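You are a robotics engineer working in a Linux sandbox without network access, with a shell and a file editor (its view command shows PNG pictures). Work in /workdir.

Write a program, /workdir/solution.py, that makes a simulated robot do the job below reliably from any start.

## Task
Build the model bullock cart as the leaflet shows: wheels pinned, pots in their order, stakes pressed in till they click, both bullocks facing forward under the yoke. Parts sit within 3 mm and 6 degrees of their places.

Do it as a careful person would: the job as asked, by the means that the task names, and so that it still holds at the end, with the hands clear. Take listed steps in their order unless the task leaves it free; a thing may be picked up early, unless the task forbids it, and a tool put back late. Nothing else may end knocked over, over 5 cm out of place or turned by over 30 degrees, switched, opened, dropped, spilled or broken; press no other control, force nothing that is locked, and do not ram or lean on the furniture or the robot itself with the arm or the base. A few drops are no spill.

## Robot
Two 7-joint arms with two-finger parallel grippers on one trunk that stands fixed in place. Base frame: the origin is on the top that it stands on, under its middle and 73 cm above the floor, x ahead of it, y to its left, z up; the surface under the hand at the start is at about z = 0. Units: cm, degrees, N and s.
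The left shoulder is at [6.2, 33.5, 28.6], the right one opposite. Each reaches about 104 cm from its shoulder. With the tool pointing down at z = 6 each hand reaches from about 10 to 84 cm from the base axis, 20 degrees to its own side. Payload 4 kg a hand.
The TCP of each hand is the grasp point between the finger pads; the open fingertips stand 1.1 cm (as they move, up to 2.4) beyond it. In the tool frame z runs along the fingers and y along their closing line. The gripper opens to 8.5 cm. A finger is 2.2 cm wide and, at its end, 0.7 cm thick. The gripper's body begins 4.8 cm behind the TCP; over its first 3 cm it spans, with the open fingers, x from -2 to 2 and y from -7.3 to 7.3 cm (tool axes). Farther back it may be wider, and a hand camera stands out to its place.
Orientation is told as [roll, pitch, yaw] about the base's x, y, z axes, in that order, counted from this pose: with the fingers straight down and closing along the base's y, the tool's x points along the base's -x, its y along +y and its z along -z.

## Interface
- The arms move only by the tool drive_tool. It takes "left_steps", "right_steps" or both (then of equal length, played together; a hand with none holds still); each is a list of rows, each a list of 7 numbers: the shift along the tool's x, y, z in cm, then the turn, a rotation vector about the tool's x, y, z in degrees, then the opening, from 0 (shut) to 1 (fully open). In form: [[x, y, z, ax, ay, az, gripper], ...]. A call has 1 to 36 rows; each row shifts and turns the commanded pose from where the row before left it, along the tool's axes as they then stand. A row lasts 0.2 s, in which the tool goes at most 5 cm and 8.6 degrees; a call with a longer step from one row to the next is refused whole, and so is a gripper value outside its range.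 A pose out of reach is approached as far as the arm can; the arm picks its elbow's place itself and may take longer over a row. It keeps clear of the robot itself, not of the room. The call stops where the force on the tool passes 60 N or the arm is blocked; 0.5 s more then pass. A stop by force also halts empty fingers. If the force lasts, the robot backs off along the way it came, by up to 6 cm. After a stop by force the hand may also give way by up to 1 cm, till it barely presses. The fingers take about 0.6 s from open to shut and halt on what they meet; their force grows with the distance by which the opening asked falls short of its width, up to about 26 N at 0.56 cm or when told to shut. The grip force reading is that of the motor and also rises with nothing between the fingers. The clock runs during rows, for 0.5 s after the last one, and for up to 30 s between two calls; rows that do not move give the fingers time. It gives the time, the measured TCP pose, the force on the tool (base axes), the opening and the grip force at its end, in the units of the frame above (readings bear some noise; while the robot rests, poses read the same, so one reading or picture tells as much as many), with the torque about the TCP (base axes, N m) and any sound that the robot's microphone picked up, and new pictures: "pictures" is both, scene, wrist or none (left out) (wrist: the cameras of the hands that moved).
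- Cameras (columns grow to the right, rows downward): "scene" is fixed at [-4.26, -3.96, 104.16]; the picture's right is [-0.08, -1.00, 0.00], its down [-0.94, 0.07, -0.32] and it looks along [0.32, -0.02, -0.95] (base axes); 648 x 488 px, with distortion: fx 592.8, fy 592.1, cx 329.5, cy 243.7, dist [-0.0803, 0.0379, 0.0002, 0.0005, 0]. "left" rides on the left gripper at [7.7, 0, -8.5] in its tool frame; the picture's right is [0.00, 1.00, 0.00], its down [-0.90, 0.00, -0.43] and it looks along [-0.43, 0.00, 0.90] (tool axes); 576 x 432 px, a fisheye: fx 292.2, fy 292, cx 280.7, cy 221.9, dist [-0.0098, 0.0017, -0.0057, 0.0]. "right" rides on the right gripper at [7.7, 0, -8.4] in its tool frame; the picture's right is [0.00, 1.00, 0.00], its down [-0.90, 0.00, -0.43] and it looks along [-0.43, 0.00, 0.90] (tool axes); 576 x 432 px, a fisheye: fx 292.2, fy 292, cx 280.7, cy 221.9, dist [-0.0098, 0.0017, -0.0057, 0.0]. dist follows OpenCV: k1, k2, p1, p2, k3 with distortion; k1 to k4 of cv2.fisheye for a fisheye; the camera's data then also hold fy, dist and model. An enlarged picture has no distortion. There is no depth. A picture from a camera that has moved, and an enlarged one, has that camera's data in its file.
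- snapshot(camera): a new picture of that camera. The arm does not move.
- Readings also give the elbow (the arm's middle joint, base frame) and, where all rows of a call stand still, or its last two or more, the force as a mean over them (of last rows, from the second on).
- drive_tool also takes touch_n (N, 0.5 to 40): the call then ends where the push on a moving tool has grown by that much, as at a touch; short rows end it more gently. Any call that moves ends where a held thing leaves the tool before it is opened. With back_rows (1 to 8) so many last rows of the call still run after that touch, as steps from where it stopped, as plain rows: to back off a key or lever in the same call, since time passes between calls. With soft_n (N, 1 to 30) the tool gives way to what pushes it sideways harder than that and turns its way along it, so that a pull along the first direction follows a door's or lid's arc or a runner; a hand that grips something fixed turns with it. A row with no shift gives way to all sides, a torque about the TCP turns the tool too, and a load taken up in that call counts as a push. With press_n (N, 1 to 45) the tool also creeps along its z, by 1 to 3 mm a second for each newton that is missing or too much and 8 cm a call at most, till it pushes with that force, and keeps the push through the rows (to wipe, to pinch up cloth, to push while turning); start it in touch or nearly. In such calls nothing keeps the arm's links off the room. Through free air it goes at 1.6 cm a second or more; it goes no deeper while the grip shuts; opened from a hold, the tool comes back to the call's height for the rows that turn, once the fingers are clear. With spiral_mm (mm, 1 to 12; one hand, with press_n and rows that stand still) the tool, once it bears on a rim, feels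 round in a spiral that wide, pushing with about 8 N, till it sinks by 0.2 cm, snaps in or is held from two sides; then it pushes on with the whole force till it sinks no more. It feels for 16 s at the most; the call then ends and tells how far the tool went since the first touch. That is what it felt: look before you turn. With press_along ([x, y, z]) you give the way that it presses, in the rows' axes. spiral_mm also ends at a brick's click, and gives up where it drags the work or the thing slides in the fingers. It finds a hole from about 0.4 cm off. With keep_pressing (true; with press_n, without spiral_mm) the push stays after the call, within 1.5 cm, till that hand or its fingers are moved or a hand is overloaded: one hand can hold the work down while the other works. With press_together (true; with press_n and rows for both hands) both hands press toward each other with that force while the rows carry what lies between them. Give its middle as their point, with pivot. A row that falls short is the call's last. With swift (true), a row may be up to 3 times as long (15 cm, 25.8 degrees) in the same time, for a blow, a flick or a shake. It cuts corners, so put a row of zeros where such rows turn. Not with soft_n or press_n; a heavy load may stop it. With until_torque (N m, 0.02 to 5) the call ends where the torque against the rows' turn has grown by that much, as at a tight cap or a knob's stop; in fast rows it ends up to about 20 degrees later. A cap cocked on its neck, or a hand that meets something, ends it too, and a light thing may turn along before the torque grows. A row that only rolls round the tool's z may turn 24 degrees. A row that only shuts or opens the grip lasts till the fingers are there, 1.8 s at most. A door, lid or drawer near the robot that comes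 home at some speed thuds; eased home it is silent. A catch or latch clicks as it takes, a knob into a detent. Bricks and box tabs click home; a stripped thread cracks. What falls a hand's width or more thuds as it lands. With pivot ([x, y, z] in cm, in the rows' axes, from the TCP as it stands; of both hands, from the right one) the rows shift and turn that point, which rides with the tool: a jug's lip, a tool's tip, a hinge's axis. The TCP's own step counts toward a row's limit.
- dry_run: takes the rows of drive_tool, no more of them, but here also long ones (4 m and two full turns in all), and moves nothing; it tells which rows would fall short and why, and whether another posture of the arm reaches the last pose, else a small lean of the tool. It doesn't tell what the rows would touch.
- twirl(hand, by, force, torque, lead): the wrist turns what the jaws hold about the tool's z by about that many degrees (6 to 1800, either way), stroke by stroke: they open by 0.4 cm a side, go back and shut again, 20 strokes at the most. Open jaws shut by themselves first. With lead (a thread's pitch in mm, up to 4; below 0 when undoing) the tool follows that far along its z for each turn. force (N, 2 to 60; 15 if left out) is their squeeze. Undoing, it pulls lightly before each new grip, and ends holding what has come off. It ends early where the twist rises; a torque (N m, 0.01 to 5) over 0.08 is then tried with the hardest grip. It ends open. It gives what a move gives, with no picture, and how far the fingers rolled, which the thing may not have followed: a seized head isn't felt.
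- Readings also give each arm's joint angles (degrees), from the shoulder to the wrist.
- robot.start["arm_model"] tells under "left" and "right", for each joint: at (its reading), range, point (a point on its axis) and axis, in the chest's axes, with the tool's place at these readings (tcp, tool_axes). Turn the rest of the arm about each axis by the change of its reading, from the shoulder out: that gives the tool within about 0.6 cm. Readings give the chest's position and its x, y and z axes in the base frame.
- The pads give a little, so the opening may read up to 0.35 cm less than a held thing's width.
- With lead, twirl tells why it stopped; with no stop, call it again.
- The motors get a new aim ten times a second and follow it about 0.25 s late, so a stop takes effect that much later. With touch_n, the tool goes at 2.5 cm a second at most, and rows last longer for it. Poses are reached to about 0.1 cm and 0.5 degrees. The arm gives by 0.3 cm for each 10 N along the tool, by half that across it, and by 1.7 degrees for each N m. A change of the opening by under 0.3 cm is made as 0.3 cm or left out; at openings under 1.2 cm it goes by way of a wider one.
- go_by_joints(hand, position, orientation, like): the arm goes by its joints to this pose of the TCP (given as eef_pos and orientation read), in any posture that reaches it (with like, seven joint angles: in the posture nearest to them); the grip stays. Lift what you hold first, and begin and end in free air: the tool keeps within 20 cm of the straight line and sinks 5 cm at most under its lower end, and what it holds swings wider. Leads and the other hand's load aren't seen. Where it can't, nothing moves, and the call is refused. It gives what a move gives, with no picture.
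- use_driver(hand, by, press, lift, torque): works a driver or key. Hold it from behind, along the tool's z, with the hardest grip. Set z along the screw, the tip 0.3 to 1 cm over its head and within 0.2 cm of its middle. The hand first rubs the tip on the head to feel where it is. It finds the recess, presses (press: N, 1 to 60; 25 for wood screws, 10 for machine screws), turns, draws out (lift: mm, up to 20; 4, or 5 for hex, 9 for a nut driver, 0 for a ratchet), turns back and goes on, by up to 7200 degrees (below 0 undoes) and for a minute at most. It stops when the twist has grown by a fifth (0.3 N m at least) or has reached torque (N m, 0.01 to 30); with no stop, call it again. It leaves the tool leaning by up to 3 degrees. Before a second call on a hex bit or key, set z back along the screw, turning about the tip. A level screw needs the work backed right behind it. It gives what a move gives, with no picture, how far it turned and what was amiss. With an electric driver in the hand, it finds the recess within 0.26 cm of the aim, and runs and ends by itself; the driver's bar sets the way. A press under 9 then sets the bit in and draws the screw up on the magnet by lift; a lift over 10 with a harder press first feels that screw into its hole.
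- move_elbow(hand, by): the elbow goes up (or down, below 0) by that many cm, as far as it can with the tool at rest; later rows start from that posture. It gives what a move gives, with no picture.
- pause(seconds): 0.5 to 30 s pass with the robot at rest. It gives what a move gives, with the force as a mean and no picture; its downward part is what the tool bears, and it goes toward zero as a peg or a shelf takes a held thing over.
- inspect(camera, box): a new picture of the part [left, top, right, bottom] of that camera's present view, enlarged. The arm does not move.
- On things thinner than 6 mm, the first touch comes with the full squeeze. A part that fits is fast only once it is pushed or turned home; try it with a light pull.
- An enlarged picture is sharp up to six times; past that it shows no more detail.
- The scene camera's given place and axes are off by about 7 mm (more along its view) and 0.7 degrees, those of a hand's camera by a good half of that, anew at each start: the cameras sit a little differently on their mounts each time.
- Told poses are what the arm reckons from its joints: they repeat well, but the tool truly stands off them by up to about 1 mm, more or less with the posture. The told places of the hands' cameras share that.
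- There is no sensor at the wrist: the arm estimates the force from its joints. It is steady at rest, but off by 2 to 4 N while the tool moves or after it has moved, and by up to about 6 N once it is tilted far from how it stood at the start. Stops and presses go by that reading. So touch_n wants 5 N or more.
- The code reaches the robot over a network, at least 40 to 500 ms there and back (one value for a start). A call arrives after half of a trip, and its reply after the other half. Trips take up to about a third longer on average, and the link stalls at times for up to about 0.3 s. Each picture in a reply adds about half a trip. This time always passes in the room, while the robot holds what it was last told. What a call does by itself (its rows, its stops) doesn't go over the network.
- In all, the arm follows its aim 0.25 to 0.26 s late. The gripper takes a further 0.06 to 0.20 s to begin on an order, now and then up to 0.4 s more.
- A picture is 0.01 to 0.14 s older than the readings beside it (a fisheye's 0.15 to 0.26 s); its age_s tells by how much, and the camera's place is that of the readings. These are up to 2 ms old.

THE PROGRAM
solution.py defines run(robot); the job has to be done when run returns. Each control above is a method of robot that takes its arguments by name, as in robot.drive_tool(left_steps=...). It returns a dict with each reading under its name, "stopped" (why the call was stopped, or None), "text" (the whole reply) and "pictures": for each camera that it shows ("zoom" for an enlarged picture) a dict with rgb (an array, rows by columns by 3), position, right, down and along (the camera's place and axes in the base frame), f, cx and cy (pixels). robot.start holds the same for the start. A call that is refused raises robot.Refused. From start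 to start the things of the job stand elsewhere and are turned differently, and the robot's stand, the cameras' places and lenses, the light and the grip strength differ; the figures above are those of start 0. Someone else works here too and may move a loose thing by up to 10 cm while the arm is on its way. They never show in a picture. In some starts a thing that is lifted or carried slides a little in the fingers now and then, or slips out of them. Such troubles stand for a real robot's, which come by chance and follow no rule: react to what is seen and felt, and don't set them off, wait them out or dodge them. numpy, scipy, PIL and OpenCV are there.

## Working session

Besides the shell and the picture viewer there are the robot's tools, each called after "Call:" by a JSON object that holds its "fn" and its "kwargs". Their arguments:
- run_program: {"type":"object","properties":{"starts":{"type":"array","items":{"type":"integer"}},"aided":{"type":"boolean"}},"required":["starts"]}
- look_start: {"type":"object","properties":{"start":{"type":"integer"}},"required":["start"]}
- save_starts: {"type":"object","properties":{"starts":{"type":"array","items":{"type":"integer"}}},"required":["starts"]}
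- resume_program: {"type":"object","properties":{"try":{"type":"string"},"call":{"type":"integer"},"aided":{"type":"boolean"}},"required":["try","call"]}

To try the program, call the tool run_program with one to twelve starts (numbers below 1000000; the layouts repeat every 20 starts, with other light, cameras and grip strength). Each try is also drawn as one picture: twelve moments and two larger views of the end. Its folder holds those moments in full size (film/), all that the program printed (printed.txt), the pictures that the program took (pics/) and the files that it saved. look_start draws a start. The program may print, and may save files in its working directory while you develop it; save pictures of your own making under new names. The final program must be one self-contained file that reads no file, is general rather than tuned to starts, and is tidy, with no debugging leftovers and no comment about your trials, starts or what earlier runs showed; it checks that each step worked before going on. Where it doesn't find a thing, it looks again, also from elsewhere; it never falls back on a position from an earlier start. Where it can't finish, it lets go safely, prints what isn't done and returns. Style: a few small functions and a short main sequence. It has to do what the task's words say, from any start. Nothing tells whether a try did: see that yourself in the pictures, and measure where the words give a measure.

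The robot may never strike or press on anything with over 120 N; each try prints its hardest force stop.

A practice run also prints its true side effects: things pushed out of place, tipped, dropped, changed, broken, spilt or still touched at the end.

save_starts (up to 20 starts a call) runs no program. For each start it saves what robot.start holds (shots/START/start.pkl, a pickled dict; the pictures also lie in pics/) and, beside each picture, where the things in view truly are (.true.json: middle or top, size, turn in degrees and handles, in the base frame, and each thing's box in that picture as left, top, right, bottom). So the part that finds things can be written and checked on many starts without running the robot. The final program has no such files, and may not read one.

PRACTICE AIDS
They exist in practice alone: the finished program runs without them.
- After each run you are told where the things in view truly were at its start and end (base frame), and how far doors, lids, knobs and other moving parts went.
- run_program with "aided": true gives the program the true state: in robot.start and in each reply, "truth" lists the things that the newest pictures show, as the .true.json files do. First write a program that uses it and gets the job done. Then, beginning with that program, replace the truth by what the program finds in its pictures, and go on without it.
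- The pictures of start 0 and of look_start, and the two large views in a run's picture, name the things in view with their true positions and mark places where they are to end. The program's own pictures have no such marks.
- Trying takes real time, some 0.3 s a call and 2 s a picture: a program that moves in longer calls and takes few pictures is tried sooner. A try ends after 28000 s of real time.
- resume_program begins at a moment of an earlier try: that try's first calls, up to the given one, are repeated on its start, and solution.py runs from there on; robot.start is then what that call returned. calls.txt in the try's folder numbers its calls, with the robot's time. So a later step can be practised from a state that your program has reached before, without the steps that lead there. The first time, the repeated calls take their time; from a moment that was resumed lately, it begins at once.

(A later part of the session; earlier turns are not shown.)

```bash
cd /workdir; cat src/f_find.py
```

```text
# ---------------------------------------------------------------- finding things

CELL = 0.3
FLOOR_PLAN = np.stack(np.meshgrid(np.arange(2, 68, CELL), np.arange(-70, 58, CELL), indexing="ij"), -1)
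SURE, FOUND, STILL_THERE = 0.5, 0.17, 0.1       # the least marks: for large things, for parts, for a second look
CREDIT = 0.2                                    # the likeness granted to a known thing whose paint is hidden
# Leeways: how far a fit may shift a thing along x, y, z and turn it about them.
AT_REST, TUMBLED = (0.5, 0.5, 0.003, 0.2, 0.2, 8), (0.7, 0.7, 0.7, 15, 15, 12)
ON_TABLE, SEATED, TOPPLED = (0.4, 0.4, 0.03, 0.15, 0.15, 2), (0.1, 0.1, 0.05, 3, 3, 3), (0.15, 0.15, 0.05, 15, 15, 3)
UNMOVED, SLID, OFFERED = (0.1, 0.02, 0.004, 0.3, 0.1, 0.3), (0.3, 0.02, 0.3, 0.7, 6, 0.7), (0.15, 0.15, 0.15, 2, 2, 2)


def hiders_for(view, blocks):
    return blocks + [block.at(view.tool) for block in gripper_shape(round(view.width, 1)).blocks]


def likeness(sights, poses):
    """How well a shape's paints fill its silhouette in its views, from 0 to 1."""
    if not sights[0][1].paints.any():
        return 1.0
    outlines = [Outline(view, shape, pose, hiders) for (view, shape, hiders), pose in zip(sights, poses)]
    marks, weights = (np.concatenate(column) for column in zip(*(outline.contrast() for outline in outlines)))
    return marks @ weights / (weights.sum() + 0.25 * sum(outline.covered for outline in outlines) + 3)


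def fit(views, thing, blocks, leeway=AT_REST, reach=0.4, credit=0.0):
    """Lays a thing's edges onto the views. Returns a mark from 0 to 1, and the thing where it fits."""
    sights = [(view, thing.shape, hiders_for(view, blocks)) for view in views]
    step, agreement = align(sights, lambda x: [(view.pose, nudged(thing.pose, x)) for view in views], leeway, reach)
    step[3:] -= thing.kind.round * thing.pose[:3, 2] * (thing.pose[:3, 2] @ step[3:])
    pose = nudged(thing.pose, step)
    return agreement ** 2 * max(likeness(sights, [pose] * len(views)), credit) ** 0.5, replace(thing, pose=pose)


def best_of(fits):
    return max(fits, key=lambda pair: pair[0])


def refit(views, thing, blocks, leeway):
    """The better of a near and a wide fit, for a thing that should be about where it was."""
    return best_of(fit(views, thing, blocks, leeway, reach, CREDIT) for reach in (0.15, 0.35))


def fit_aside(views, thing, blocks, leeway, steps):
    """The best of the fits that start with the thing moved by one of these steps."""
    guesses = (replace(thing, pose=shift(*step) @ thing.pose) for step in steps)
    return best_of(fit(views, guess, blocks, leeway, 0.3, CREDIT) for guess in guesses)


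def overlaps(thing, blocks):
    return inside(thing.coat[:, :3], blocks).mean() > 0.25


def apart_by(thing, other):
    """How far the outline of one thing strays from that of another."""
    points = thing.kind.shape.points
    return cdist(placed(thing.pose, points[::5]), placed(other.pose, points)).min(1).max()


class Survey:
    """The paints that several views show, gathered level by level over the table, or only around a spot on it.
    Known things are left out."""

    def __init__(self, views, known=(), spot=None):
        self.area = True if spot is None else np.linalg.norm(FLOOR_PLAN - spot, axis=2) < 18
        self.views, self.masks = views, [np.ones(view.rgb.shape[:2], np.uint8) for view in views]
        for (view, mask), thing in itertools.product(zip(views, self.masks), known):
            outline = cv2.convexHull(np.int32(view.project(placed(thing.pose, thing.kind.shape.points))))
            cv2.polylines(cv2.fillConvexPoly(mask, outline, 0), [outline], True, 0, 5)
        self.pixels, self.layer = lru_cache(1)(self.pixels), lru_cache(80)(self.layer)

    def pixels(self, level):
        points = np.dstack([FLOOR_PLAN, np.full(FLOOR_PLAN.shape[:2], level * CELL)])
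        return [np.float32(view.project(points)) for view in self.views]

    def layer(self, paint, level):
        sights = list(zip(self.views, self.masks, self.pixels(level)))
        painted, seen = (sum(sample(view.paints[k] * mask, pixels, cv2.BORDER_CONSTANT)
                             for view, mask, pixels in sights) for k in (paint, 0))
        return cv2.GaussianBlur(painted / (seen + 0.5), (0, 0), 0.6)

    def hints(self, thing):
        """The likeliest places and headings for a thing that rests as this one does, each with a mark."""
        coat = thing.coat[np.argsort(thing.coat[:, 2])]
        middle = np.r_[(coat.min(0) + coat.max(0))[:2] / 2, 0]
        spread = np.linalg.norm(coat[:, :2] - middle[:2], axis=1).max()
        upright = thing.kind.round and abs(thing.pose[2, 2]) > 0.99
        headings = [0] if upright else np.linspace(0, 360, 2 * int(np.clip(6 * spread, 12, 60)), endpoint=False)
        (rows, columns), border = FLOOR_PLAN.shape[:2], int(spread / CELL) + 1
        padded = lru_cache(lambda paint, level: np.pad(self.layer(paint, level), border))
        layers = [padded(int(paint), round(z / CELL)) for z, paint in coat[:, 2:4]]
        marks = np.zeros((len(headings), rows, columns), np.float32)
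        for total, heading in zip(marks, headings):
            cells = np.round(placed(turn(Z, heading), coat[:, :3] - middle)[:, :2] / CELL).astype(int) + border
            for layer, (i, j), weight in zip(layers, cells, coat[:, 4]):
                cv2.scaleAdd(layer[i:i + rows, j:j + columns], weight, total, total)
        peaks = np.argwhere(self.area & (marks > 0.2) & (marks == maximum_filter(marks, (5, 7, 7), mode="wrap")))
        return [(marks[h, i, j],
                 replace(thing, pose=shift(*FLOOR_PLAN[i, j]) @ turn(Z, headings[h]) @ shift(*-middle) @ thing.pose))
                for h, i, j in peaks[np.argsort(-marks[tuple(peaks.T)])[:60]]]

    def likeliest(self, rests, count, blocks):
        hints = sorted((hint for rest in rests for hint in self.hints(rest)), key=lambda hint: -hint[0])
        return list(itertools.islice((thing for _, thing in hints if not overlaps(thing, blocks)), count))

    def find(self, rest, count, blocks, least=FOUND):
        """Up to so many things that rest as this one does and stand clear of the blocks."""
        fits = [fit(self.views, hint, blocks) for hint in self.likeliest([rest], 6 * count + 2, blocks)]
        things = []
        for mark, thing in sorted(fits, key=lambda pair: -pair[0]):
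            if mark > least and len(things) < count and not overlaps(thing, blocks):
                things.append(thing)
                blocks = blocks + thing.blocks
        return things

    def find_stray(self, kind, blocks):
        """The best fit of a thing that lies or leans on the blocks in any way, or None; and how many views agree."""
        def plausible(mark, thing):
            points = placed(thing.pose, kind.shape.points)
            rests = points[:, 2].min() > -0.4 and clearance(points, 0.3, blocks) < 0
            return mark > FOUND and rests and not overlaps(thing, blocks)

        def fitted(leeway, reach):
            return [pair for hint in hints if plausible(*(pair := fit(self.views, hint, blocks, leeway, reach)))]

        hints = self.likeliest(kind.rests(), 30, blocks)
        lying = fitted(AT_REST, 0.4)
        fits = lying + [(mark / 1.3, thing) for mark, thing in fitted(TUMBLED, 0.6)
                        if all(apart_by(thing, flat) > 0.4 for _, flat in lying)]
        if not fits:
            return hints[0] if hints else None, 0
        thing = best_of(fits)[1]
        return thing, sum(fit([view], thing, blocks, SEATED, 0.15)[0] > FOUND for view in self.views)


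def read_pot_order(view, leaflet):
    """The pots' paints from rear to front in the leaflet's plan, where they show as discs in line with the pole."""
    step, pitch = 0.1, 18
    sheet = np.stack(np.meshgrid(np.arange(1.5, 10, step), np.arange(-20, 20, step), [0], indexing="ij"), -1)[:, :, 0]
    pixels = view.project(placed(leaflet.pose @ LEAFLET_SLOPE, sheet))
    shown = {paint: sample(image, pixels, cv2.BORDER_CONSTANT) for paint, image in zip(PAINTS, view.paints)}
    shown = {paint: cv2.GaussianBlur(image, (0, 0), 3 if paint in POTS else 1) for paint, image in shown.items()}
    marks = {order: max(np.min([np.roll(shown[paint], way * pitch * k, 1) for k, paint in enumerate((*order, "green"))],
                               axis=0).max() for way in SIDES) for order in itertools.permutations(POTS)}
    best, second = sorted(marks, key=marks.get, reverse=True)[:2]
    return best if marks[best] > 0.15 + 2 * marks[second] else None
```

```bash
cd /workdir; cat src/i_site.py
```

```text
# ---------------------------------------------------------------- the work place

def downward(x, y, z, heading=0.0):
    return shift(x, y, z) @ turn(Z, heading) @ FINGERS_DOWN


class Site:
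    """The two hands, and what is known of the things around them."""

    def __init__(self, robot):
        readings = dict(robot.start)
        self.hands = [Hand(robot, side, readings) for side in ("left", "right")]
        self.busy = None                                # the hand that is out over the work
        self.cart = self.leaflet = None
        self.fixed, self.loose, self.built = list(ROOM), [], []
        self.unsure, self.lost_at = False, self.middle  # whether something has just gone wrong, and where

    @property
    def middle(self):
        return placed(self.cart.pose, (8.5, 0, 0)) if self.cart else np.array([30.0, 0, 0])

    def blocks(self, *but):
        things = [thing for thing in (self.cart, self.leaflet, *self.loose) if thing and thing not in but]
        return self.fixed + [block for thing in things for block in thing.blocks]

    def other(self, hand):
        return self.hands[hand is self.hands[0]]

    def home(self, seat):
        return self.cart.pose @ seat.pose

    def gap(self, seat, thing):
        """How far a thing stands out of this seat; infinite if it is not in it."""
        x, y, z = (inverse(self.home(seat)) @ thing.pose)[:3, 3]
        return z if thing.kind is seat.kind and np.hypot(x, y) < 0.6 and -0.5 < z < seat.kind.entry + 0.5 else np.inf

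    def model(self, seats):
        """The cart with the parts of these seats on it."""
        parts = (seat.kind.shape.plain(0.5 if seat.kind is STAKE else 0.2).at(seat.pose) for seat in seats)
        return replace(self.cart, extra=together(parts))

    def record(self, seats):
        self.built, self.cart = seats, self.model(seats)

    def hover(self, hand, goal):
        """Takes the hand to a safe height over the goal, with the other hand out of the way."""
        if self.busy not in (None, hand):
            self.park(self.busy)
        self.busy, hand.goal = hand, goal
        path = route(hand, goal, self.blocks() + self.other(hand).blocks, 4 if hand.load else 10.5)
        hand.move(path[0])
        hand.raise_elbow()
        hand.move(*path[1:])
        if not alike(hand.pose, path[-1], 3):
            raise NoWay(f"the {hand.side} hand did not get to {goal[:3, 3].round(1)}")

    def go(self, hand, goal):
        self.hover(hand, goal)
        hand.move(goal)

    def park(self, hand):
        berth = downward(29, hand.border + 38 * hand.sign, 45, 180)
        try:
            self.hover(hand, berth)
        except NoWay:
            hand.swing(berth)
        self.busy = None

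    def pick(self, hands, tools, stations):
        """The hand that can best take one of these tool poses, and that pose."""
        options = [(*stance(hand, tools, stations, self.blocks()), hand) for hand in hands]
        _, k, hand = min(options, key=lambda option: option[0] + 0.7 * (option[2] is not self.busy))
        if k is None:
            raise NoWay(f"no hand has room at {tools[0][:3, 3].round(1)}")
        return hand, tools[k]

    def view_from(self, hands, tools, watched=NOTHING):
        """A picture from the best of these tool poses, in a list that is empty if no hand can get there."""
        try:
            hand, tool = self.pick(hands, tools, lambda at: [(at, FULL_WIDTH, watched)])
            hand.opening = hand.opening if hand.load else FULL_WIDTH
            self.go(hand, tool)
        except NoWay:
            return []
        return [hand.look()]

    def views_of(self, point, headings=(0, 120, 240), hands=None):
        """Pictures of a place from several sides."""
        return [view for heading in headings for view in self.view_from(hands or self.hands, [
            shift(*point) @ turn(Z, heading + aside) @ turn(Y, lean) @ downward(-3, 0, distance)
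            for distance in (16, 23) for aside in (0, -30, 30) for lean in (0, -20, 20)], np.array([point]))]

    def first_look(self):
        """Finds the cart and the leaflet from high above, and each camera's colour cast from the bare wood."""
        carts, leaflets = [], []
        for x, spread in ((38, 26), (30, 18), (42, 34), (46, 18)):
            for hand in self.hands:
                hand.swing(shift(x, spread * hand.sign - 8, 35) @ turn(Y, 14) @ FINGERS_DOWN)
                view = hand.look()
                hand.tint = view.tint = np.median(view.rgb[30:230, 130:450], axis=(0, 1))
                carts += Survey([view]).find(CART.rests()[0], 1, [], SURE)
                leaflets += Survey([view]).find(LEAFLET.rests()[0], 1, [], SURE)
            if carts and leaflets:
                self.cart, self.leaflet = carts[0], leaflets[0]
                self.hands[0].border = self.hands[1].border = self.middle[1]
                return
        raise Trouble("the cart and its leaflet are not both in sight")

    def calibrate(self, hand):
        """Finds how the camera sits on the hand, from the finger pads and three views of the cart."""
        x, y = self.cart.pose[:2, 3]
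        views = [view for dx, dy, heading in ((-5, 0, 180), (0, 5, 90), (3, 0, 0))
                 for view in self.view_from([hand], [downward(x + dx, y + dy, z, heading) for z in (20, 26)])]
        sights = [(view, CART.shape, hiders_for(view, [])) for view in views]
        sights.append((views[0], gripper_shape(hand.width), []))

        def relate(x):
            mount, cart = nudged(hand.mount, x[:6]), nudged(self.cart.pose, x[6:12])
            tools = [nudged(view.tool, error) for view, error in zip(views, x[12:].reshape(-1, 6))]
            return [(tool @ mount, cart) for tool in tools] + [(mount, np.eye(4))]

        leeway, guess = [0.4] * 6 + [1, 1, 0.01, 0.1, 0.1, 3] + [0.045] * 6 * len(views), self.cart.pose
        for widest in (1.2, 2.0, 0.8, 1.6, 3.0):
            hand.mount = MOUNT
            for count, reach in ((len(views), widest), (len(views), 0.6), (len(sights), 0.25)):
                x, agreement = align(sights[:count], relate, leeway, reach)
                hand.mount, self.cart.pose = nudged(hand.mount, x[:6]), nudged(self.cart.pose, x[6:12])
            if agreement > 0.75 and np.abs(x[12:]).max() < 0.15:
                return [View(view.picture, view.tool, hand.mount, view.width, view.tint) for view in views]
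            if agreement < 0.5:
                self.cart.pose = guess
        raise Trouble(f"the {hand.side} camera could not be calibrated")

    def take_stock(self, views):
        """Finds the loose parts, their racks, and the trays on either side of the cart."""
        x, y, _ = self.middle
        for hand, (dx, dy) in itertools.product(self.hands[::-1], ((-5, 22), (3, 30), (-5, 38))):
            views += self.view_from([hand], [downward(x + dx, y + hand.sign * dy, 24, h) for h in range(0, 360, 45)])
        survey = Survey(views)
        self.leaflet, = survey.find(LEAFLET.rests()[0], 1, [], SURE) or [self.leaflet]
        for kind, count in KIT.items():
            self.loose += survey.find(kind.rests()[0], count, self.blocks())
        racks = [thing.extra.at(thing.pose).corners() for thing in self.loose if thing.extra.blocks]
        self.fixed += [Block(np.vstack([near for near in racks if np.abs(near.mean(0) - rack.mean(0)).max() < 5
                                        and abs(near.max(0)[2] - rack.max(0)[2]) < 0.2])) for rack in racks]
        for side in SIDES:
            points = [placed(thing.pose, thing.shape.corners()) for thing in self.loose
                      if (thing.pose[1, 3] - y) * side > 0]
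            if len(points) > 4:
                middle, size, heading = cv2.minAreaRect(np.float32(np.vstack(points)[:, :2]))
                guess = Thing(TRAY, shift(*middle) @ turn(Z, heading + 90 * (size[0] < size[1])))
                tray = fit(views, guess, self.blocks())[1]
                bound = box((-20, 120), (-5, 5), (0, 100)).at(shift(y=tray.pose[1, 3] + 29 * side))
                self.fixed += tray.blocks + bound.blocks

    def read_leaflet(self):
        """The order of the pots, from rear to front."""
        for y, heading in ((-7, 0), (-7, 40), (7, 0), (0, -40)):
            for view in self.views_of(placed(self.leaflet.pose @ LEAFLET_SLOPE, (5, y, 0.2)), [heading]):
                if order := read_pot_order(view, self.leaflet):
                    return order
        raise Trouble("the order of the pots cannot be read from the leaflet")

    def check_cart(self, views, hiders=()):
        """Fits the cart to these views anew. Returns whether it was seen about where it stood."""
        x, y = self.cart.pose[:2, 3]
        level = replace(self.cart, pose=shift(x, y) @ turn(Z, heading_of(self.cart.pose[:3, 0])))
        mark, cart = fit(views, level, self.blocks(self.cart) + list(hiders), ON_TABLE, 0.3)
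        self.cart = cart if mark > 0.23 else self.cart
        return mark > 0.23

    def find_cart(self, hands):
        """Looks at the cart from all sides, and searches for it if it has been moved. Returns the views."""
        views = []
        for x in (0, 15):
            views += self.views_of(placed(self.cart.pose, (x, 0, DECK_Z)), hands=hands)
        if not self.check_cart(views):
            self.cart, = Survey(views).find(replace(self.cart, pose=np.eye(4)), 1, []) or [self.cart]
            if not self.check_cart(views):
                raise Trouble("the cart is not in sight")
        return views

    def review(self, *next_seats):
        """Looks the model over: strikes from the record each part that is not seen in its place, and notes as loose
        what stands in such a seat or in the next one, however deep."""
        views = self.find_cart(self.hands)

        def sight(seat, gap=0.0):
            blocks = self.blocks(self.cart) + self.model([other for other in self.built if other is not seat]).blocks
            return fit(views, Thing(seat.kind, self.home(seat) @ shift(z=gap), stray=True), blocks, SEATED, 0.3)

        vacant = [seat for seat in self.built if sight(seat)[0] < STILL_THERE]
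        self.record([seat for seat in self.built if seat not in vacant])
        for seat in filter(None, (*vacant, *next_seats)):
            self.loose = [thing for thing in self.loose if self.gap(seat, thing) == np.inf]
            mark, part = best_of(sight(seat, gap) for gap in np.arange(0, seat.kind.entry + 0.1, 0.25))
            self.loose += [part] * bool(mark > FOUND)

    def seek(self, kind, near):
        """Searches for a stray part: around the place where it was last, then all over the table."""
        known = [self.leaflet, *self.loose] + [Thing(seat.kind, self.home(seat)) for seat in self.built]
        spots = [np.array([x, self.middle[1] + y]) for x in (19, 39) for y in range(-40, 41, 20)]
        for spot in [near[:2]] + sorted(spots, key=lambda spot: np.linalg.norm(spot - near[:2])):
            views = []
            for heading in (0, 60, 0):
                views = views[-3:] + self.views_of((*spot, 2), heading + np.array([0, 120, 240]))
                thing, agreeing = Survey(views, known, spot).find_stray(kind, self.blocks()) if views else (None, 0)
                if thing is None:
                    break
                spot, before = thing.coat[:, :2].mean(0), spot
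                if agreeing > 1 and np.linalg.norm(spot - before) < 5:
                    return replace(thing, stray=True)
        raise Trouble(f"a {kind.name} is nowhere to be seen")

    def open_spots(self):
        """Points on the table or in a tray that have much room around them."""
        x, y, _ = self.middle
        spots = np.array(list(itertools.product(np.arange(17, x + 12, 2), y + np.arange(-38, 39, 2), [1.0])))
        walls = [block for block in self.blocks() if block.corners[:, 2].max() > 1]
        room = np.min([block.distance(spots) for block in walls], axis=0)
        spots[:, 2] = TRAY_Z * inside(spots * [1, 1, 0.3], self.fixed)
        return spots[room > min(0.8 * room.max(), 5.5)]
```

```bash
cd /workdir; cat src/d_kinds.py; cat src/e_view.py
```

```text
# ---------------------------------------------------------------- kinds of things

SUPPORTS = (TRAY_Z, 0.0, BOARD_Z, DECK_Z)
SPINS = [turn(Z, angle) for angle in range(0, 360, 15)]


@dataclass(eq=False)
class Kind:
    """What all things of one sort share."""
    name: str
    shape: Shape
    stored: np.ndarray                                  # how it stands at first, but for its place and heading
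    fallen: list = field(default_factory=list)          # the other ways in which it can lie
    rack: Shape = Shape()                               # what holds it while it stands so
    twins: list = field(default_factory=lambda: [np.eye(4)])        # turns that leave it looking the same
    pinches: list = field(default_factory=list)         # where the pads may hold it while it goes into its seat
    rescues: list = field(default_factory=list)         # where else, to lift it when it has fallen
    entry: float = 0.0                                  # how far it slides into its seat
    play: float = 0.25                                  # how far it may be left standing out of its seat
    leaning: list = field(default_factory=list)         # how it can stand only against something else
    coat: np.ndarray = None

    def __post_init__(self):
        self.coat = self.shape.coat() if self.coat is None else self.coat

    @property
    def round(self):
        return len(self.twins) >= len(SPINS)

    def rests(self):
        """One such thing in each of the ways in which it may be found, the first one as it is stored."""
        lies = [shift(z=-placed(pose, self.shape.points)[:, 2].min()) @ pose for pose in self.fallen + self.leaning]
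        return [Thing(self, self.stored, self.rack)] + [Thing(self, shift(z=z) @ lie) for z in SUPPORTS for lie in lies]


@dataclass(eq=False)
class Thing:
    kind: Kind
    pose: np.ndarray
    extra: Shape = Shape()                              # bulk that goes with it: its rack, or what is built on it
    stray: bool = False                                 # whether it has left the place where it was stored

    @property
    def shape(self):
        return self.kind.shape + self.extra

    @property
    def blocks(self):
        return [block.at(self.pose) for block in self.shape.blocks]

    @property
    def coat(self):
        """The points of its coat that lie open, where they are now."""
        coat = self.kind.coat[~inside(self.kind.coat[:, :3], self.extra.blocks)]
        return np.c_[placed(self.pose, coat[:, :3]), coat[:, 3], coat[:, 4] / coat[:, 4].clip(0).sum()]


def pattern(paint, painted, bare):
    """A coat made of points that show the paint and points that do not."""
    return np.array([(*point, PAINTS.index(paint), sign / len(painted))
                     for points, sign in ((painted, 1), (bare, -1)) for point in points])


def pinch(width, x=0.0, z=0.0, roll=0.0):
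    """A place for the pads (its z is the way in, its y the closing line), and the thing's width there."""
    return shift(x, 0, z) @ turn(X, roll) @ FINGERS_DOWN, width


def bar_kind(name, length, holes, paint, pinch_xs):
    twins = [shift(z=0.5) @ turn(Z, a) @ turn(X, b) @ shift(z=-0.5) for a in (0, 180) for b in (0, 180)]
    rescues = [pinch(width, x, 0.5, roll) for x in (3, 0, length / 2 - 0.8) for width, roll in ((1.0, 90), (1.4, 0))]
    return Kind(name, bar_shape(length, holes, paint), shift(z=TRAY_Z), [np.eye(4), turn(X, 90)], twins=twins,
                pinches=[pinch(1.4, x, 0.9) for x in pinch_xs], rescues=rescues, entry=1.3 if len(holes) > 1 else 1.6)


def pot_kind(paint):
    return Kind(paint + " pot", pot_shape(paint), shift(z=TRAY_Z), [np.eye(4), turn(Y, 77), turn(Y, 101), turn(Y, 180)],
                twins=SPINS, pinches=[pinch(2.5, z=4.75)], rescues=[pinch(3.5, z=2.2), pinch(2.5, z=0.2)], entry=0.8)


def cart_kind():
    green = [(x, 0, POLE_Z) for x in np.arange(8, 19, 0.5)] + [(x, y, 8.3) for x in WELL_XS for y in (-0.6, 0, 0.6)]
    bare = [(x, 0, DECK_Z) for x in (-6.8, -2.3, 2.3, 6.4, 6.8)] + [(x, 0, POLE_Z) for x in (19.8, 20.2, 20.6)]
    return Kind("cart", cart_shape(), np.eye(4), coat=pattern("green", green, bare))


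def leaflet_kind():
    sheet = box((0.7, 30.5), (-21, 21), (-0.3, 0), spacing=0.6).at(LEAFLET_SLOPE)
    margins = [(1.2, y, 0) for y in np.linspace(-20, 20, 16)] + [(x, y, 0) for x in (3, 6, 9) for y in (-20, 20)]
    beside = [(x, y, 0) for x in (0.5, 2, 4) for y in (-22.5, 22.5)] + [(-1.2, y, 0) for y in np.linspace(-20, 20, 16)]
    return Kind("leaflet", sheet + Shape(blocks=[Block([*sheet.corners(), (18, -21, 0), (18, 21, 0)])]), np.eye(4),
                coat=pattern("white", placed(LEAFLET_SLOPE, margins), beside))


LEAFLET_SLOPE = turn(Y, -60)
LEAFLET = leaflet_kind()
CART = cart_kind()
TRAY = Kind("tray", tray_shape(), np.eye(4), coat=np.zeros((0, 5)))
WHEEL = Kind("wheel", wheel_shape(), shift(z=5.1) @ turn(X, 90), [turn(X, 10), turn(X, 90)],
             box((-4, 4), (-5.1, -2.2), (-1.2, 1.2)).bulk(), SPINS + [spin @ turn(X, 180) for spin in SPINS],
             [(shift(x=4.1) @ turn(Y, -90) @ turn(Z, 90), 1.0)], [pinch(2.2, z=0.9)], 4.1, 0.15)
PIN = Kind("linchpin", pin_shape(), shift(z=2.4), [turn(Y, 90), turn(Y, 180)],
           box((-1.1, 1.1), (-1.1, 1.1), (-2.4, 0)).bulk(), SPINS, [pinch(1.19, z=0.9)],
           [pinch(0.4, z=-1.3), pinch(2.8, z=-0.2, roll=90)], 1.6)
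STAKE = Kind("stake", stake_shape(), shift(z=1.5), [turn(Y, 90)], box((-1.2, 1.2), (-1.2, 1.2), (-1.5, 0)).bulk(),
             SPINS, [pinch(1.19, z=2.3)],
             [pinch(1.19, z=0.2), pinch(1.19, z=1.0), pinch(5.3, z=1.95, roll=90), pinch(0.55, z=4.6)], 0.7)
POTS = {paint: pot_kind(paint) for paint in ("orange", "purple", "teal")}
RAIL = bar_kind("rail", 14.4, STAKE_XS, "blue", (2.3, 6.4))
YOKE = bar_kind("yoke", 11.6, [0], "red", [0])
BULLOCK = Kind("bullock", bullock_shape(), shift(z=TRAY_Z),
               [turn(X, 90), turn(X, -90)] + [turn(Y, pitch) for pitch in (0, 52, 197, 270)],
               pinches=[pinch(2.0, x, z) for x, z in ((-0.6, 5.7), (2.4, 6.2), (4.3, 5.7))],
               rescues=[pinch(3.35, -0.3, 4.65, 90), pinch(3.35, -0.3, 4.65, -90)]
               + [pinch(2.0, x, z) for x, z in ((-0.6, 4.7), (-3.2, 5.4), (7.0, 5.7))],
               entry=1.1, leaning=[turn(X, 20), turn(X, -20)])
KIT = {WHEEL: 2, BULLOCK: 2, RAIL: 2, YOKE: 1, **dict.fromkeys(POTS.values(), 1), STAKE: 6, PIN: 2}


# ---------------------------------------------------------------- pictures

class View:
    """One picture from a hand's camera, with the tool's pose and the jaws' width at that moment."""

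    def __init__(self, picture, tool, mount, width=0.0, tint=np.ones(3)):
        self.picture, self.tool, self.width, self.tint = picture, tool, width, tint
        self.pose = tool @ mount
        self.rgb = picture["rgb"]
        self.focal = np.array([picture["f"], picture.get("fy", picture["f"])])
        self.centre = np.array([picture["cx"], picture["cy"]])
        self.bend = np.asarray(picture["dist"], float) if picture.get("model") == "fisheye" else None
        self.size = np.array(self.rgb.shape[1::-1])

    @cached_property
    def paints(self):
        """For each paint, how surely each pixel shows it; in place of "plain", whether the pixel shows anything."""
        shades = cv2.GaussianBlur(np.float32(self.rgb), (0, 0), 0.8) / np.float32(self.tint) + 0.05
        chroma = np.log(shades[..., 0] / shades[..., 1]) + 1j * np.log(shades[..., 2] / shades[..., 1])
        hue, strength, lit = np.angle(chroma, deg=True), np.abs(chroma), np.clip(shades.max(2) / 0.15 - 1.7, 0, 1)
        maps = [lit * np.clip(2 - np.abs((hue - middle + 180) % 360 - 180) / tolerance * 1.4, 0, 1)
                * np.clip(strength / least * 1.5 - 1, 0, 1) for middle, tolerance, least in HUES.values()]
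        return np.float16([lit, *maps])

    def pixels(self, points):
        """Where points given in the camera's own frame appear."""
        if self.bend is None:
            return points[..., :2] / np.maximum(points[..., 2:], 1e-3) * self.focal + self.centre
        off_axis = np.maximum(np.hypot(points[..., 0], points[..., 1]), 1e-9)
        angle = np.minimum(np.arctan2(off_axis, points[..., 2]), 1.5)
        bent = angle * np.polyval([*self.bend[::-1], 1], angle ** 2)
        return points[..., :2] * (bent / off_axis)[..., None] * self.focal + self.centre

    def project(self, points):
        return self.pixels(placed(inverse(self.pose), points))

    def shows(self, pixels, margin=3):
        inside = ((pixels > margin) & (pixels < self.size - 1 - margin)).all(-1)
        return inside if self.bend is None else inside & (np.linalg.norm(pixels - self.centre, axis=-1) < 305)


def sample(image, pixels, border=cv2.BORDER_REPLICATE):
    """The image between its pixels; pixels has the shape (rows, columns, 2)."""
    return cv2.remap(np.float32(image), np.float32(pixels), None, cv2.INTER_LINEAR, borderMode=border)


def hidden(points, eye, blocks):
    result = np.zeros(len(points), bool)
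    sight = unit(points - eye)
    for block in blocks:
        offset = block.middle - eye
        near = np.flatnonzero(~result & (offset @ offset - (sight @ offset) ** 2 < block.radius ** 2))
        if len(near):
            result[near] = block.hides(points[near], eye)
    return result


class Outline:
    """The edge points of a shape that a view shows, with their pixels and the pixel directions across them."""

    def __init__(self, view, shape, pose, hiders=()):
        to_camera = inverse(view.pose) @ pose
        eye = inverse(to_camera)[:3, 3]
        sight = unit(eye - shape.points)
        facing_a, facing_b = (shape.side_a * sight).sum(1), (shape.side_b * sight).sum(1)
        rim = facing_a * facing_b < 0
        crease = (np.minimum(facing_a, facing_b) > 0.15) & ((shape.side_a * shape.side_b).sum(1) < 0.6)
        keep = np.flatnonzero((rim | crease) & (np.abs((shape.tangents * sight).sum(1)) < 0.93))
        keep = keep[view.shows(view.pixels(placed(to_camera, shape.points[keep])))]
        outward = unit(shape.side_a[keep] + shape.side_b[keep])
        lifted = shape.points[keep] + 0.04 * outward
        own, covered = hidden(lifted, eye, shape.blocks), hidden(placed(pose, lifted), view.pose[:3, 3], hiders)
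        self.covered = shape.weights[keep] @ (covered & ~own & rim[keep] & (shape.paints[keep] > 0))
        keep, lifted = keep[~own & ~covered], lifted[~own & ~covered]
        self.view, self.points, self.rim = view, shape.points[keep], rim[keep]
        self.paints, self.weights = shape.paints[keep], shape.weights[keep]
        local = placed(to_camera, self.points)
        self.pixels = view.pixels(local)
        self.along = unit(view.pixels(local + 0.02 * shape.tangents[keep] @ to_camera[:3, :3].T) - self.pixels)
        self.across = self.along[:, ::-1] * [1, -1]
        inward = ((view.pixels(placed(to_camera, lifted)) - self.pixels) * self.across).sum(1) < 0
        self.across[inward] *= -1
        self.scale = view.focal[0] / np.linalg.norm(local, axis=1)

    def find_edges(self, reach):
        """For each point, the four clearest picture edges within reach (cm): their offsets (pixels) and clarity."""
        span = int(np.clip(reach * np.median(self.scale), 3, 40)) + 3
        offsets = np.arange(-span, span + 0.1, 0.5)
        line = self.pixels[:, None] + offsets[:, None] * self.across[:, None]
        colours = sum(sample(self.view.rgb, line + k * self.along[:, None]) for k in (-1.2, 0, 1.2)) / 3
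        slope = np.linalg.norm(gaussian_filter1d(colours, 1.6, axis=1, order=1), axis=2) * 2
        before, here, after = slope[:, :-2], slope[:, 1:-1], slope[:, 2:]
        peaks = np.where((here >= before) & (here > after), here, 0)
        best = np.argsort(-peaks, axis=1)[:, :4]
        before, here, after, peaks = (np.take_along_axis(a, best, 1) for a in (before, here, after, peaks))
        self.found = offsets[1:-1][best] + 0.25 * (before - after) / np.minimum(before - 2 * here + after, -1e-6)
        self.clarity = peaks ** 2 / (peaks ** 2 + 6.0 ** 2 + (0.4 * peaks[:, :1]) ** 2)

    def contrast(self):
        """For each point of the painted silhouette, how well its paint fills the inside and stops at the edge."""
        chosen = np.flatnonzero(self.rim & (self.paints > 0))
        step = self.across[chosen] * np.maximum(0.2 * self.scale[chosen, None], 2)
        columns, rows = np.clip(self.pixels[chosen] + [-step, step], 0, self.view.size - 1).round().astype(int).T
        inside, outside = self.view.paints[self.paints[chosen, None], rows, columns].T
        return inside * (1 - 0.7 * outside), self.weights[chosen]

    def offsets(self, to_camera):
        """How far the points move across their edges when the shape stands at to_camera instead."""
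        return ((self.view.pixels(placed(to_camera, self.points)) - self.pixels) * self.across).sum(1)

    def pull(self, offsets, slack):
        """The gap to the likeliest picture edge for each point, and how far it can be trusted."""
        gaps = self.found - offsets[:, None]
        width = np.hypot(slack * self.scale, 0.6)[:, None]
        likely = self.clarity * np.exp(-0.5 * (gaps / width) ** 2)
        best = likely.argmax(1)[:, None]
        return np.take_along_axis(gaps, best, 1)[:, 0], np.take_along_axis(likely, best, 1)[:, 0]


def align(sights, relate, leeway, reach=0.25):
    """Finds the numbers x, each within about its leeway of zero, that lay shapes onto their pictures' edges.

    sights lists (view, shape, hiders); relate(x) gives for each the poses (of the camera, of the shape).
    Returns x and the share of edge points that agree."""
    leeway = np.asarray(leeway, float)
    x, agreement = np.zeros(len(leeway)), 0.0
    probes = np.vstack([np.zeros(len(x)), 1e-3 * np.eye(len(x))])
    for slack in (reach, reach / 2, min(reach / 4, 0.06), 0.025):
        outlines, used = [], []
        for k, ((view, shape, hiders), (camera, pose)) in enumerate(zip(sights, relate(x))):
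            outline = Outline(view, shape, view.pose @ inverse(camera) @ pose, hiders)
            if len(outline.points) > 3:
                outline.find_edges(2 * slack)
                outlines.append(outline)
                used.append(k)
        if not outlines:
            return x, 0.0
        to_cameras = [[inverse(pairs[k][0]) @ pairs[k][1] for k in used] for pairs in map(relate, x + probes)]
        moves = np.array([np.concatenate(list(map(Outline.offsets, outlines, poses))) for poses in to_cameras])
        slopes, start = (moves[1:] - moves[0]).T / 1e-3, x
        weights = np.concatenate([o.weights for o in outlines])
        noise = np.concatenate([np.hypot(0.04 * o.scale, 0.8) for o in outlines])
        ends = np.cumsum([len(o.points) for o in outlines])[:-1]
        for width in slack * np.array([1, 1, 0.8, 0.8, 0.6, 0.6]):
            pulls = [o.pull(part, width) for o, part in zip(outlines, np.split(slopes @ (x - start), ends))]
            gaps, trust = (np.concatenate(column) for column in zip(*pulls))
            weighted = slopes.T * (weights * trust / noise ** 2)
            information = weighted @ slopes + np.diag(leeway ** -2)
            x = x + np.linalg.solve(information, weighted @ gaps - x / leeway ** 2)
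        agreement = weights @ np.minimum(trust / 0.4, 1) / weights.sum()
    return x, agreement
```

```bash
cd /workdir; ls runs/041_start131 runs/041_start131/pics; cat runs/041_start131/printed.txt; cat runs/041_start131/pics/003_left.json; head -c 3000 runs/041_start131/calls.txt; cat dev/wrap.py; cat dev/ed.py
```

```text
runs/041_start131:
calls.txt
film
film.png
pics
printed.txt
solution.py

runs/041_start131/pics:
000_left.json
000_left.png
000_right.json
000_right.png
000_scene.json
000_scene.png
003_left.json
003_left.png
008_right.json
008_right.png
013_left.json
013_left.png
018_left.json
018_left.png
023_left.json
023_left.png
032_right.json
032_right.png
037_right.json
037_right.png
043_right.json
043_right.png
050_right.json
050_right.png
055_right.json
055_right.png
059_right.json
059_right.png
067_left.json
067_left.png
071_left.json
071_left.png
076_left.json
076_left.png
082_left.json
082_left.png
086_left.json
086_left.png
091_left.json
091_left.png
097_left.json
097_left.png
Not finished: the order of the pots cannot be read from the leaflet. Not built in: all parts.
{"position": [32.56, 18.01, 45.07], "right": [0.0023, 1.0, 0.0031], "down": [0.9799, -0.0029, 0.1997], "along": [0.1997, 0.0025, -0.9799], "f": 292.2, "cx": 280.7, "cy": 221.9, "fy": 292.0, "dist": [-0.0098, 0.0017, -0.0057, 0.0], "model": "fisheye", "age_s": 0.215}1 1.4 s drive_tool
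2 3.9 s go_by_joints
3 4.2 s snapshot
4 6.4 s drive_tool
5 22.9 s go_by_joints
6 23.2 s snapshot
7 25.1 s drive_tool
8 31.5 s drive_tool
9 32.4 s drive_tool
10 32.7 s snapshot
11 33.8 s drive_tool
12 37.3 s drive_tool
13 38.3 s drive_tool
14 38.5 s snapshot
15 39.6 s drive_tool
16 43.8 s drive_tool
17 44.7 s drive_tool
18 44.9 s snapshot
19 46.3 s drive_tool
20 54.3 s drive_tool
21 55.2 s drive_tool
22 63.2 s drive_tool
23 65.1 s drive_tool
24 66.1 s drive_tool
25 66.3 s snapshot
26 67.4 s drive_tool
27 71.7 s drive_tool
28 72.8 s drive_tool
29 73.1 s snapshot
30 74.2 s drive_tool
31 82.2 s drive_tool
32 83.6 s drive_tool
33 84.5 s drive_tool
34 84.8 s snapshot
35 86.1 s drive_tool
36 88.8 s move_elbow
37 95.2 s drive_tool
38 96.1 s drive_tool
39 96.3 s snapshot
40 97.4 s drive_tool
41 100.2 s drive_tool
42 101.1 s drive_tool
43 101.3 s snapshot
44 102.4 s drive_tool
45 104.2 s drive_tool
46 105.1 s drive_tool
47 105.4 s snapshot
48 106.4 s drive_tool
49 109.1 s drive_tool
50 110.1 s drive_tool
51 113.2 s drive_tool
52 114.2 s drive_tool
53 114.5 s snapshot
54 115.6 s drive_tool
55 117.3 s drive_tool
56 118.2 s drive_tool
57 118.5 s snapshot
58 119.5 s drive_tool
59 121.5 s drive_tool
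60 122.4 s drive_tool
61 122.6 s snapshot
62 141.5 s drive_tool
63 149.0 s drive_tool
64 150.0 s drive_tool
65 150.3 s snapshot
66 151.4 s drive_tool
67 154.2 s drive_tool
68 155.2 s drive_tool
69 155.4 s snapshot
70 156.6 s drive_tool
71 158.5 s drive_tool
72 159.5 s drive_tool
73 159.7 s snapshot
74 160.9 s drive_tool
75 168.9 s drive_tool
76 170.2 s drive_tool
77 171.4 s drive_tool
78 171.6 s snapshot
79 173.3 s drive_tool
80 174.2 s drive_tool
81 179.0 s drive_tool


# ---- development wrapper (not part of the final program)
import pickle as _pk, time as _time, traceback as _tb
np.set_printoptions(precision=2, suppress=True, linewidth=200)
class _Spy:
    def __init__(s, robot):
        s._r = robot; s.start = robot.start; s.Refused = robot.Refused; s.n = 0; s.ids = {}; s.truth = robot.start.get('truth')
        s.f = open('replies.pkl', 'wb'); _pk.dump(dict(robot.start), s.f)
    def __getattr__(s, name):
        def call(**a):
            r = getattr(s._r, name)(**a); s.n += 1
            _pk.dump((name, a, dict(r)), s.f); s.f.flush()
            if r.get('truth'): s.truth = r['truth']
            for p in (r.get('pictures') or {}).values(): s.ids[id(p)] = s.n
            side = 'left' if 'left_steps' in a else 'right' if 'right_steps' in a else a.get('hand') or a.get('camera')
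            heard = [l for l in r['text'].splitlines() if l.startswith('heard')]
            if name == 'drive_tool':
                o = {k: v for k, v in a.items() if not k.endswith('steps')}
                _log(f"   #{s.n} {side[0]} {len(a[side+'_steps'])}r", o or '', np.array(r[side+'_eef_pos']), np.array(r[side+'_orientation']), 'F', np.array(r[side+'_ft_force']), 'w', r[side+'_width'], (r['stopped'] or '')[:60], *heard)
            else: _log(f"   #{s.n} {name} {side}", r.get('stopped') or '', *heard)
            return r
        return call
_LOG = []
def _log(*a):
    if not _LOG: _LOG.append(open('log.txt', 'w'))
    print(*a, file=_LOG[0], flush=True)
def _wrap(name, show):
    f = globals()[name]
    def g(*a, **k):
        r = f(*a, **k); show(r, *a, **k); return r
    globals()[name] = g
_FITS = []
def _show_fit(r, views, thing, blocks, *a, **k):
    if _QUIET: return
    _log(f"  fit {thing.kind.name} mark {r[0]:.2f} at", r[1].pose[:3, 3], 'step', step_between(thing.pose, r[1].pose))
    if not _FITS: _FITS.append(open('fits.pkl', 'wb'))
    _pk.dump(dict(call=_SPY[0].n, kind=thing.kind.name, views=[(_SPY[0].ids.get(id(v.picture)), v.tool, v.pose, v.width, v.tint) for v in views], before=thing.pose, after=r[1].pose, mark=r[0],
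                  extra=[b.corners for b in thing.extra.blocks], blocks=[np.float32(b.corners) for b in blocks], args=a), _FITS[0]); _FITS[0].flush()
_wrap('fit', _show_fit)
_QUIET = []
_CFG = globals().get('_CFG', {})
_fit1 = fit
_MARKS = []
def fit(*a, **k):
    r = _fit1(*a, **k); _MARKS.append((round(float(r[0]), 2), r[1].pose[:3, 3].round(1).tolist())); return r
_find0 = Survey.find
def _find(self, rest, count, *a, **k):
    _QUIET.append(1); t = _time.time(); _MARKS.clear(); r = _find0(self, rest, count, *a, **k); _QUIET.pop()
    _log('  stock', rest.kind.name, 'got', [(x.pose[:3, 3].round(1).tolist(), x.pose[:3, 2].round(2).tolist()) for x in r][:2], 'marks', [m for m, _ in sorted(_MARKS, reverse=True)[:8]], '%.1fs' % (_time.time() - t)); return r
Survey.find = _find
_stray0 = Survey.find_stray
def _stray(self, kind, blocks):
    _QUIET.append(1); t = _time.time(); _MARKS.clear(); x, n = _stray0(self, kind, blocks); _QUIET.pop()
    _log('  find', kind.name, 'got', [(x.pose[:3, 3].round(1).tolist(), x.pose[:3, 2].round(2).tolist(), n)] if x else [], 'marks', [m for m, _ in sorted(_MARKS[:60], reverse=True)[:8]], '%.1fs' % (_time.time() - t)); return x, n
Survey.find_stray = _stray
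def _timed(name, show):
    f = globals()[name]
    def g(*a, **k):
        t = _time.time(); r = f(*a, **k); _log('  ' + name, show(r), '%.1fs' % (_time.time() - t)); return r
    globals()[name] = g
_way = lambda w: '%.2f %s w%.2f' % (w.price, w.hand.side[0], w.grip.width) if w.hand else 'none'
_timed('direct_way', _way); _timed('rescue_way', _way); _timed('handover', lambda r: _way(r[0]) + ' %s' % (r[1][:3, 3] if r[1] is not None else '')); _timed('read_pot_order', str)
_SEATS, _NOW = [], {}
_KINDS = {k.name: k for k in KIT}
def _save(site, tag):
    s = dict(tag=tag, call=_SPY[0].n + _CFG.get('offset', 0), hands=[(h.mount, h.tint, h.opening, h.span, None, h.mishaps, h.load and (h.load.kind.name, h.load.pose)) for h in site.hands],
             busy=site.busy and site.busy.side, cart=site.cart.pose, leaflet=site.leaflet.pose, fixed=[b.corners for b in site.fixed],
             loose=[(t.kind.name, t.pose, bool(t.extra.blocks), t.stray) for t in site.loose], built=[_SEATS.index(x) for x in site.built], unsure=site.unsure, lost_at=site.lost_at,
             arm_model=_SPY[0].start['arm_model'], lens={k: {**v, 'rgb': v['rgb'].shape} for k, v in _SPY[0].start['pictures'].items()})
    with open('states.pkl', 'ab') as f: _pk.dump(s, f)
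def _restore(robot, s):
    robot.start = dict(robot.start); robot.start['arm_model'] = s['arm_model']
    robot.start['pictures'] = {k: {**v, 'rgb': np.zeros(v['rgb'], np.uint8)} for k, v in s['lens'].items()}
    site = Site(robot)
    for h, v in zip(site.hands, s['hands']):
        h.mount, h.tint, h.opening, h.span, _, h.mishaps, load = v
        h.load = load and Thing(_KINDS[load[0]], load[1])
        if h.side == s['busy']: site.busy = h
    site.cart, site.leaflet, site.fixed = Thing(CART, s['cart']), Thing(LEAFLET, s['leaflet']), [Block(c) for c in s['fixed']]
    site.loose = [Thing(_KINDS[n], p, _KINDS[n].rack if r else Shape(), *st) for n, p, r, *st in s['loose']]
    for h in site.hands: h.border = site.middle[1]; h.goal = h.pose
    seats = seats_for(('orange', 'purple', 'teal')); _SEATS[:] = seats
    site.record([seats[i] for i in s['built']]); site.unsure, site.lost_at = s['unsure'], s['lost_at']
    return site, seats
class _Stop(Exception): pass
_fill0 = fill
def fill(site, seat):
    i = _SEATS.index(seat)
    if i > _CFG.get('stop', 99): raise _Stop('stopped before seat %d' % i)
    _NOW['seat'] = i; _save(site, 'fill %d' % i)
    _log('== fill', i, seat.kind.name, seat.pose[:3, 3], 'call', _SPY[0].n)
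    try: return _fill0(site, seat)
    except Trouble as e:
        _log('!! trouble', i, e, 'call', _SPY[0].n, [f.name for f in _tb.extract_tb(e.__traceback__)][2:6]); raise
_free0 = free_hands
def free_hands(site):
    if site.unsure: _save(site, 'free')
    _log('== free', 'call', _SPY[0].n); return _free0(site)
_build0 = build
def build(site, seats):
    _SEATS[:] = seats
    while True:
        try: return _build0(site, [seats[i] for i in _CFG['only']] if 'only' in _CFG else _SEATS if not _CFG.get('skip') else [s for s in seats if s not in _NOW.get('skipped', [])])
        except Trouble as e:
            if not _CFG.get('skip') or len(_NOW.get('skipped', [])) > 3: raise
            _log('!! SKIPPED', _NOW['seat'], e); site.unsure = True
            _NOW.setdefault('skipped', []).extend(s for s in seats if s.kind is seats[_NOW['seat']].kind and s not in site.built)
_up0 = set_upright
def set_upright(site, seat, limit): return _up0(site, seat, _CFG.get('limit', limit))
_hover0 = Site.hover
def _hover(self, hand, goal):
    i = _NOW.get('seat')
    if hand.load and i in _CFG.get('drops', ()) and i not in _NOW.setdefault('dropped', []):
        _NOW['dropped'].append(i)
        if 'rng' not in _NOW: _NOW['rng'] = np.random.default_rng(int(abs(self.cart.pose[0, 3]) * 1000) + _CFG.get('seed', 0))
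        path = route(hand, goal, self.blocks() + self.other(hand).blocks, 4); hand.move(path[0])
        k = int(_NOW['rng'].uniform(0.0, 1.0) * len(path)); fine = [nudged(a, step_between(a, b) * f) for a, b in zip([hand.pose] + path, path) for n in [int(max(np.linalg.norm(step_between(a, b)[:3]) / 3, np.linalg.norm(step_between(a, b)[3:]) / 7.5)) + 1] for f in np.arange(1, n + 1) / n]; poses = (fine + [path[-1]] * 3)[:k + 3][:36]
        rows = [[*map(float, step_between(np.eye(4), inverse(a) @ b)), 0.0 if j < len(poses) - 3 else (hand.span + 1.2) / 8.5] for j, (a, b) in enumerate(zip([hand.pose] + poses, poses))]
        _log('!! test drop', i, k, len(path)); hand.order('drive_tool', **{hand.side + '_steps': rows}); hand.open_to(0)
    return _hover0(self, hand, goal)
Site.hover = _hover
_run0, _SPY = run, []
def print(*a, file=None, **k):
    import builtins
    if file is None: _log('>>', *a)
    if file is not None or not str(a[0]).startswith('Trying') or not _CFG.get('drops'): builtins.print(*a, file=file, **k)
def run(robot):
    _SPY[:] = [_Spy(robot)]
    try:
        if 'state' in _CFG:
            site, seats = _restore(_SPY[0], _CFG['state']); build(site, seats); free_hands(site)
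        else: _run0(_SPY[0])
    except Exception:
        _log(_tb.format_exc()); print(_tb.format_exc().splitlines()[-1])
    _SPY[0].snapshot(camera='scene')
def path(f): return '/workdir/'+(f if '/' in f else 'src/'+f+'.py')
def sub(f,a,b):
    f=path(f); s=open(f).read(); assert s.count(a)==1,(f,a,s.count(a)); open(f,'w').write(s.replace(a,b))
def between(f,a,b,new):
    f=path(f); s=open(f).read(); i=s.index(a); j=s.index(b,i+1) if b else len(s); open(f,'w').write(s[:i]+new+s[j:])
```

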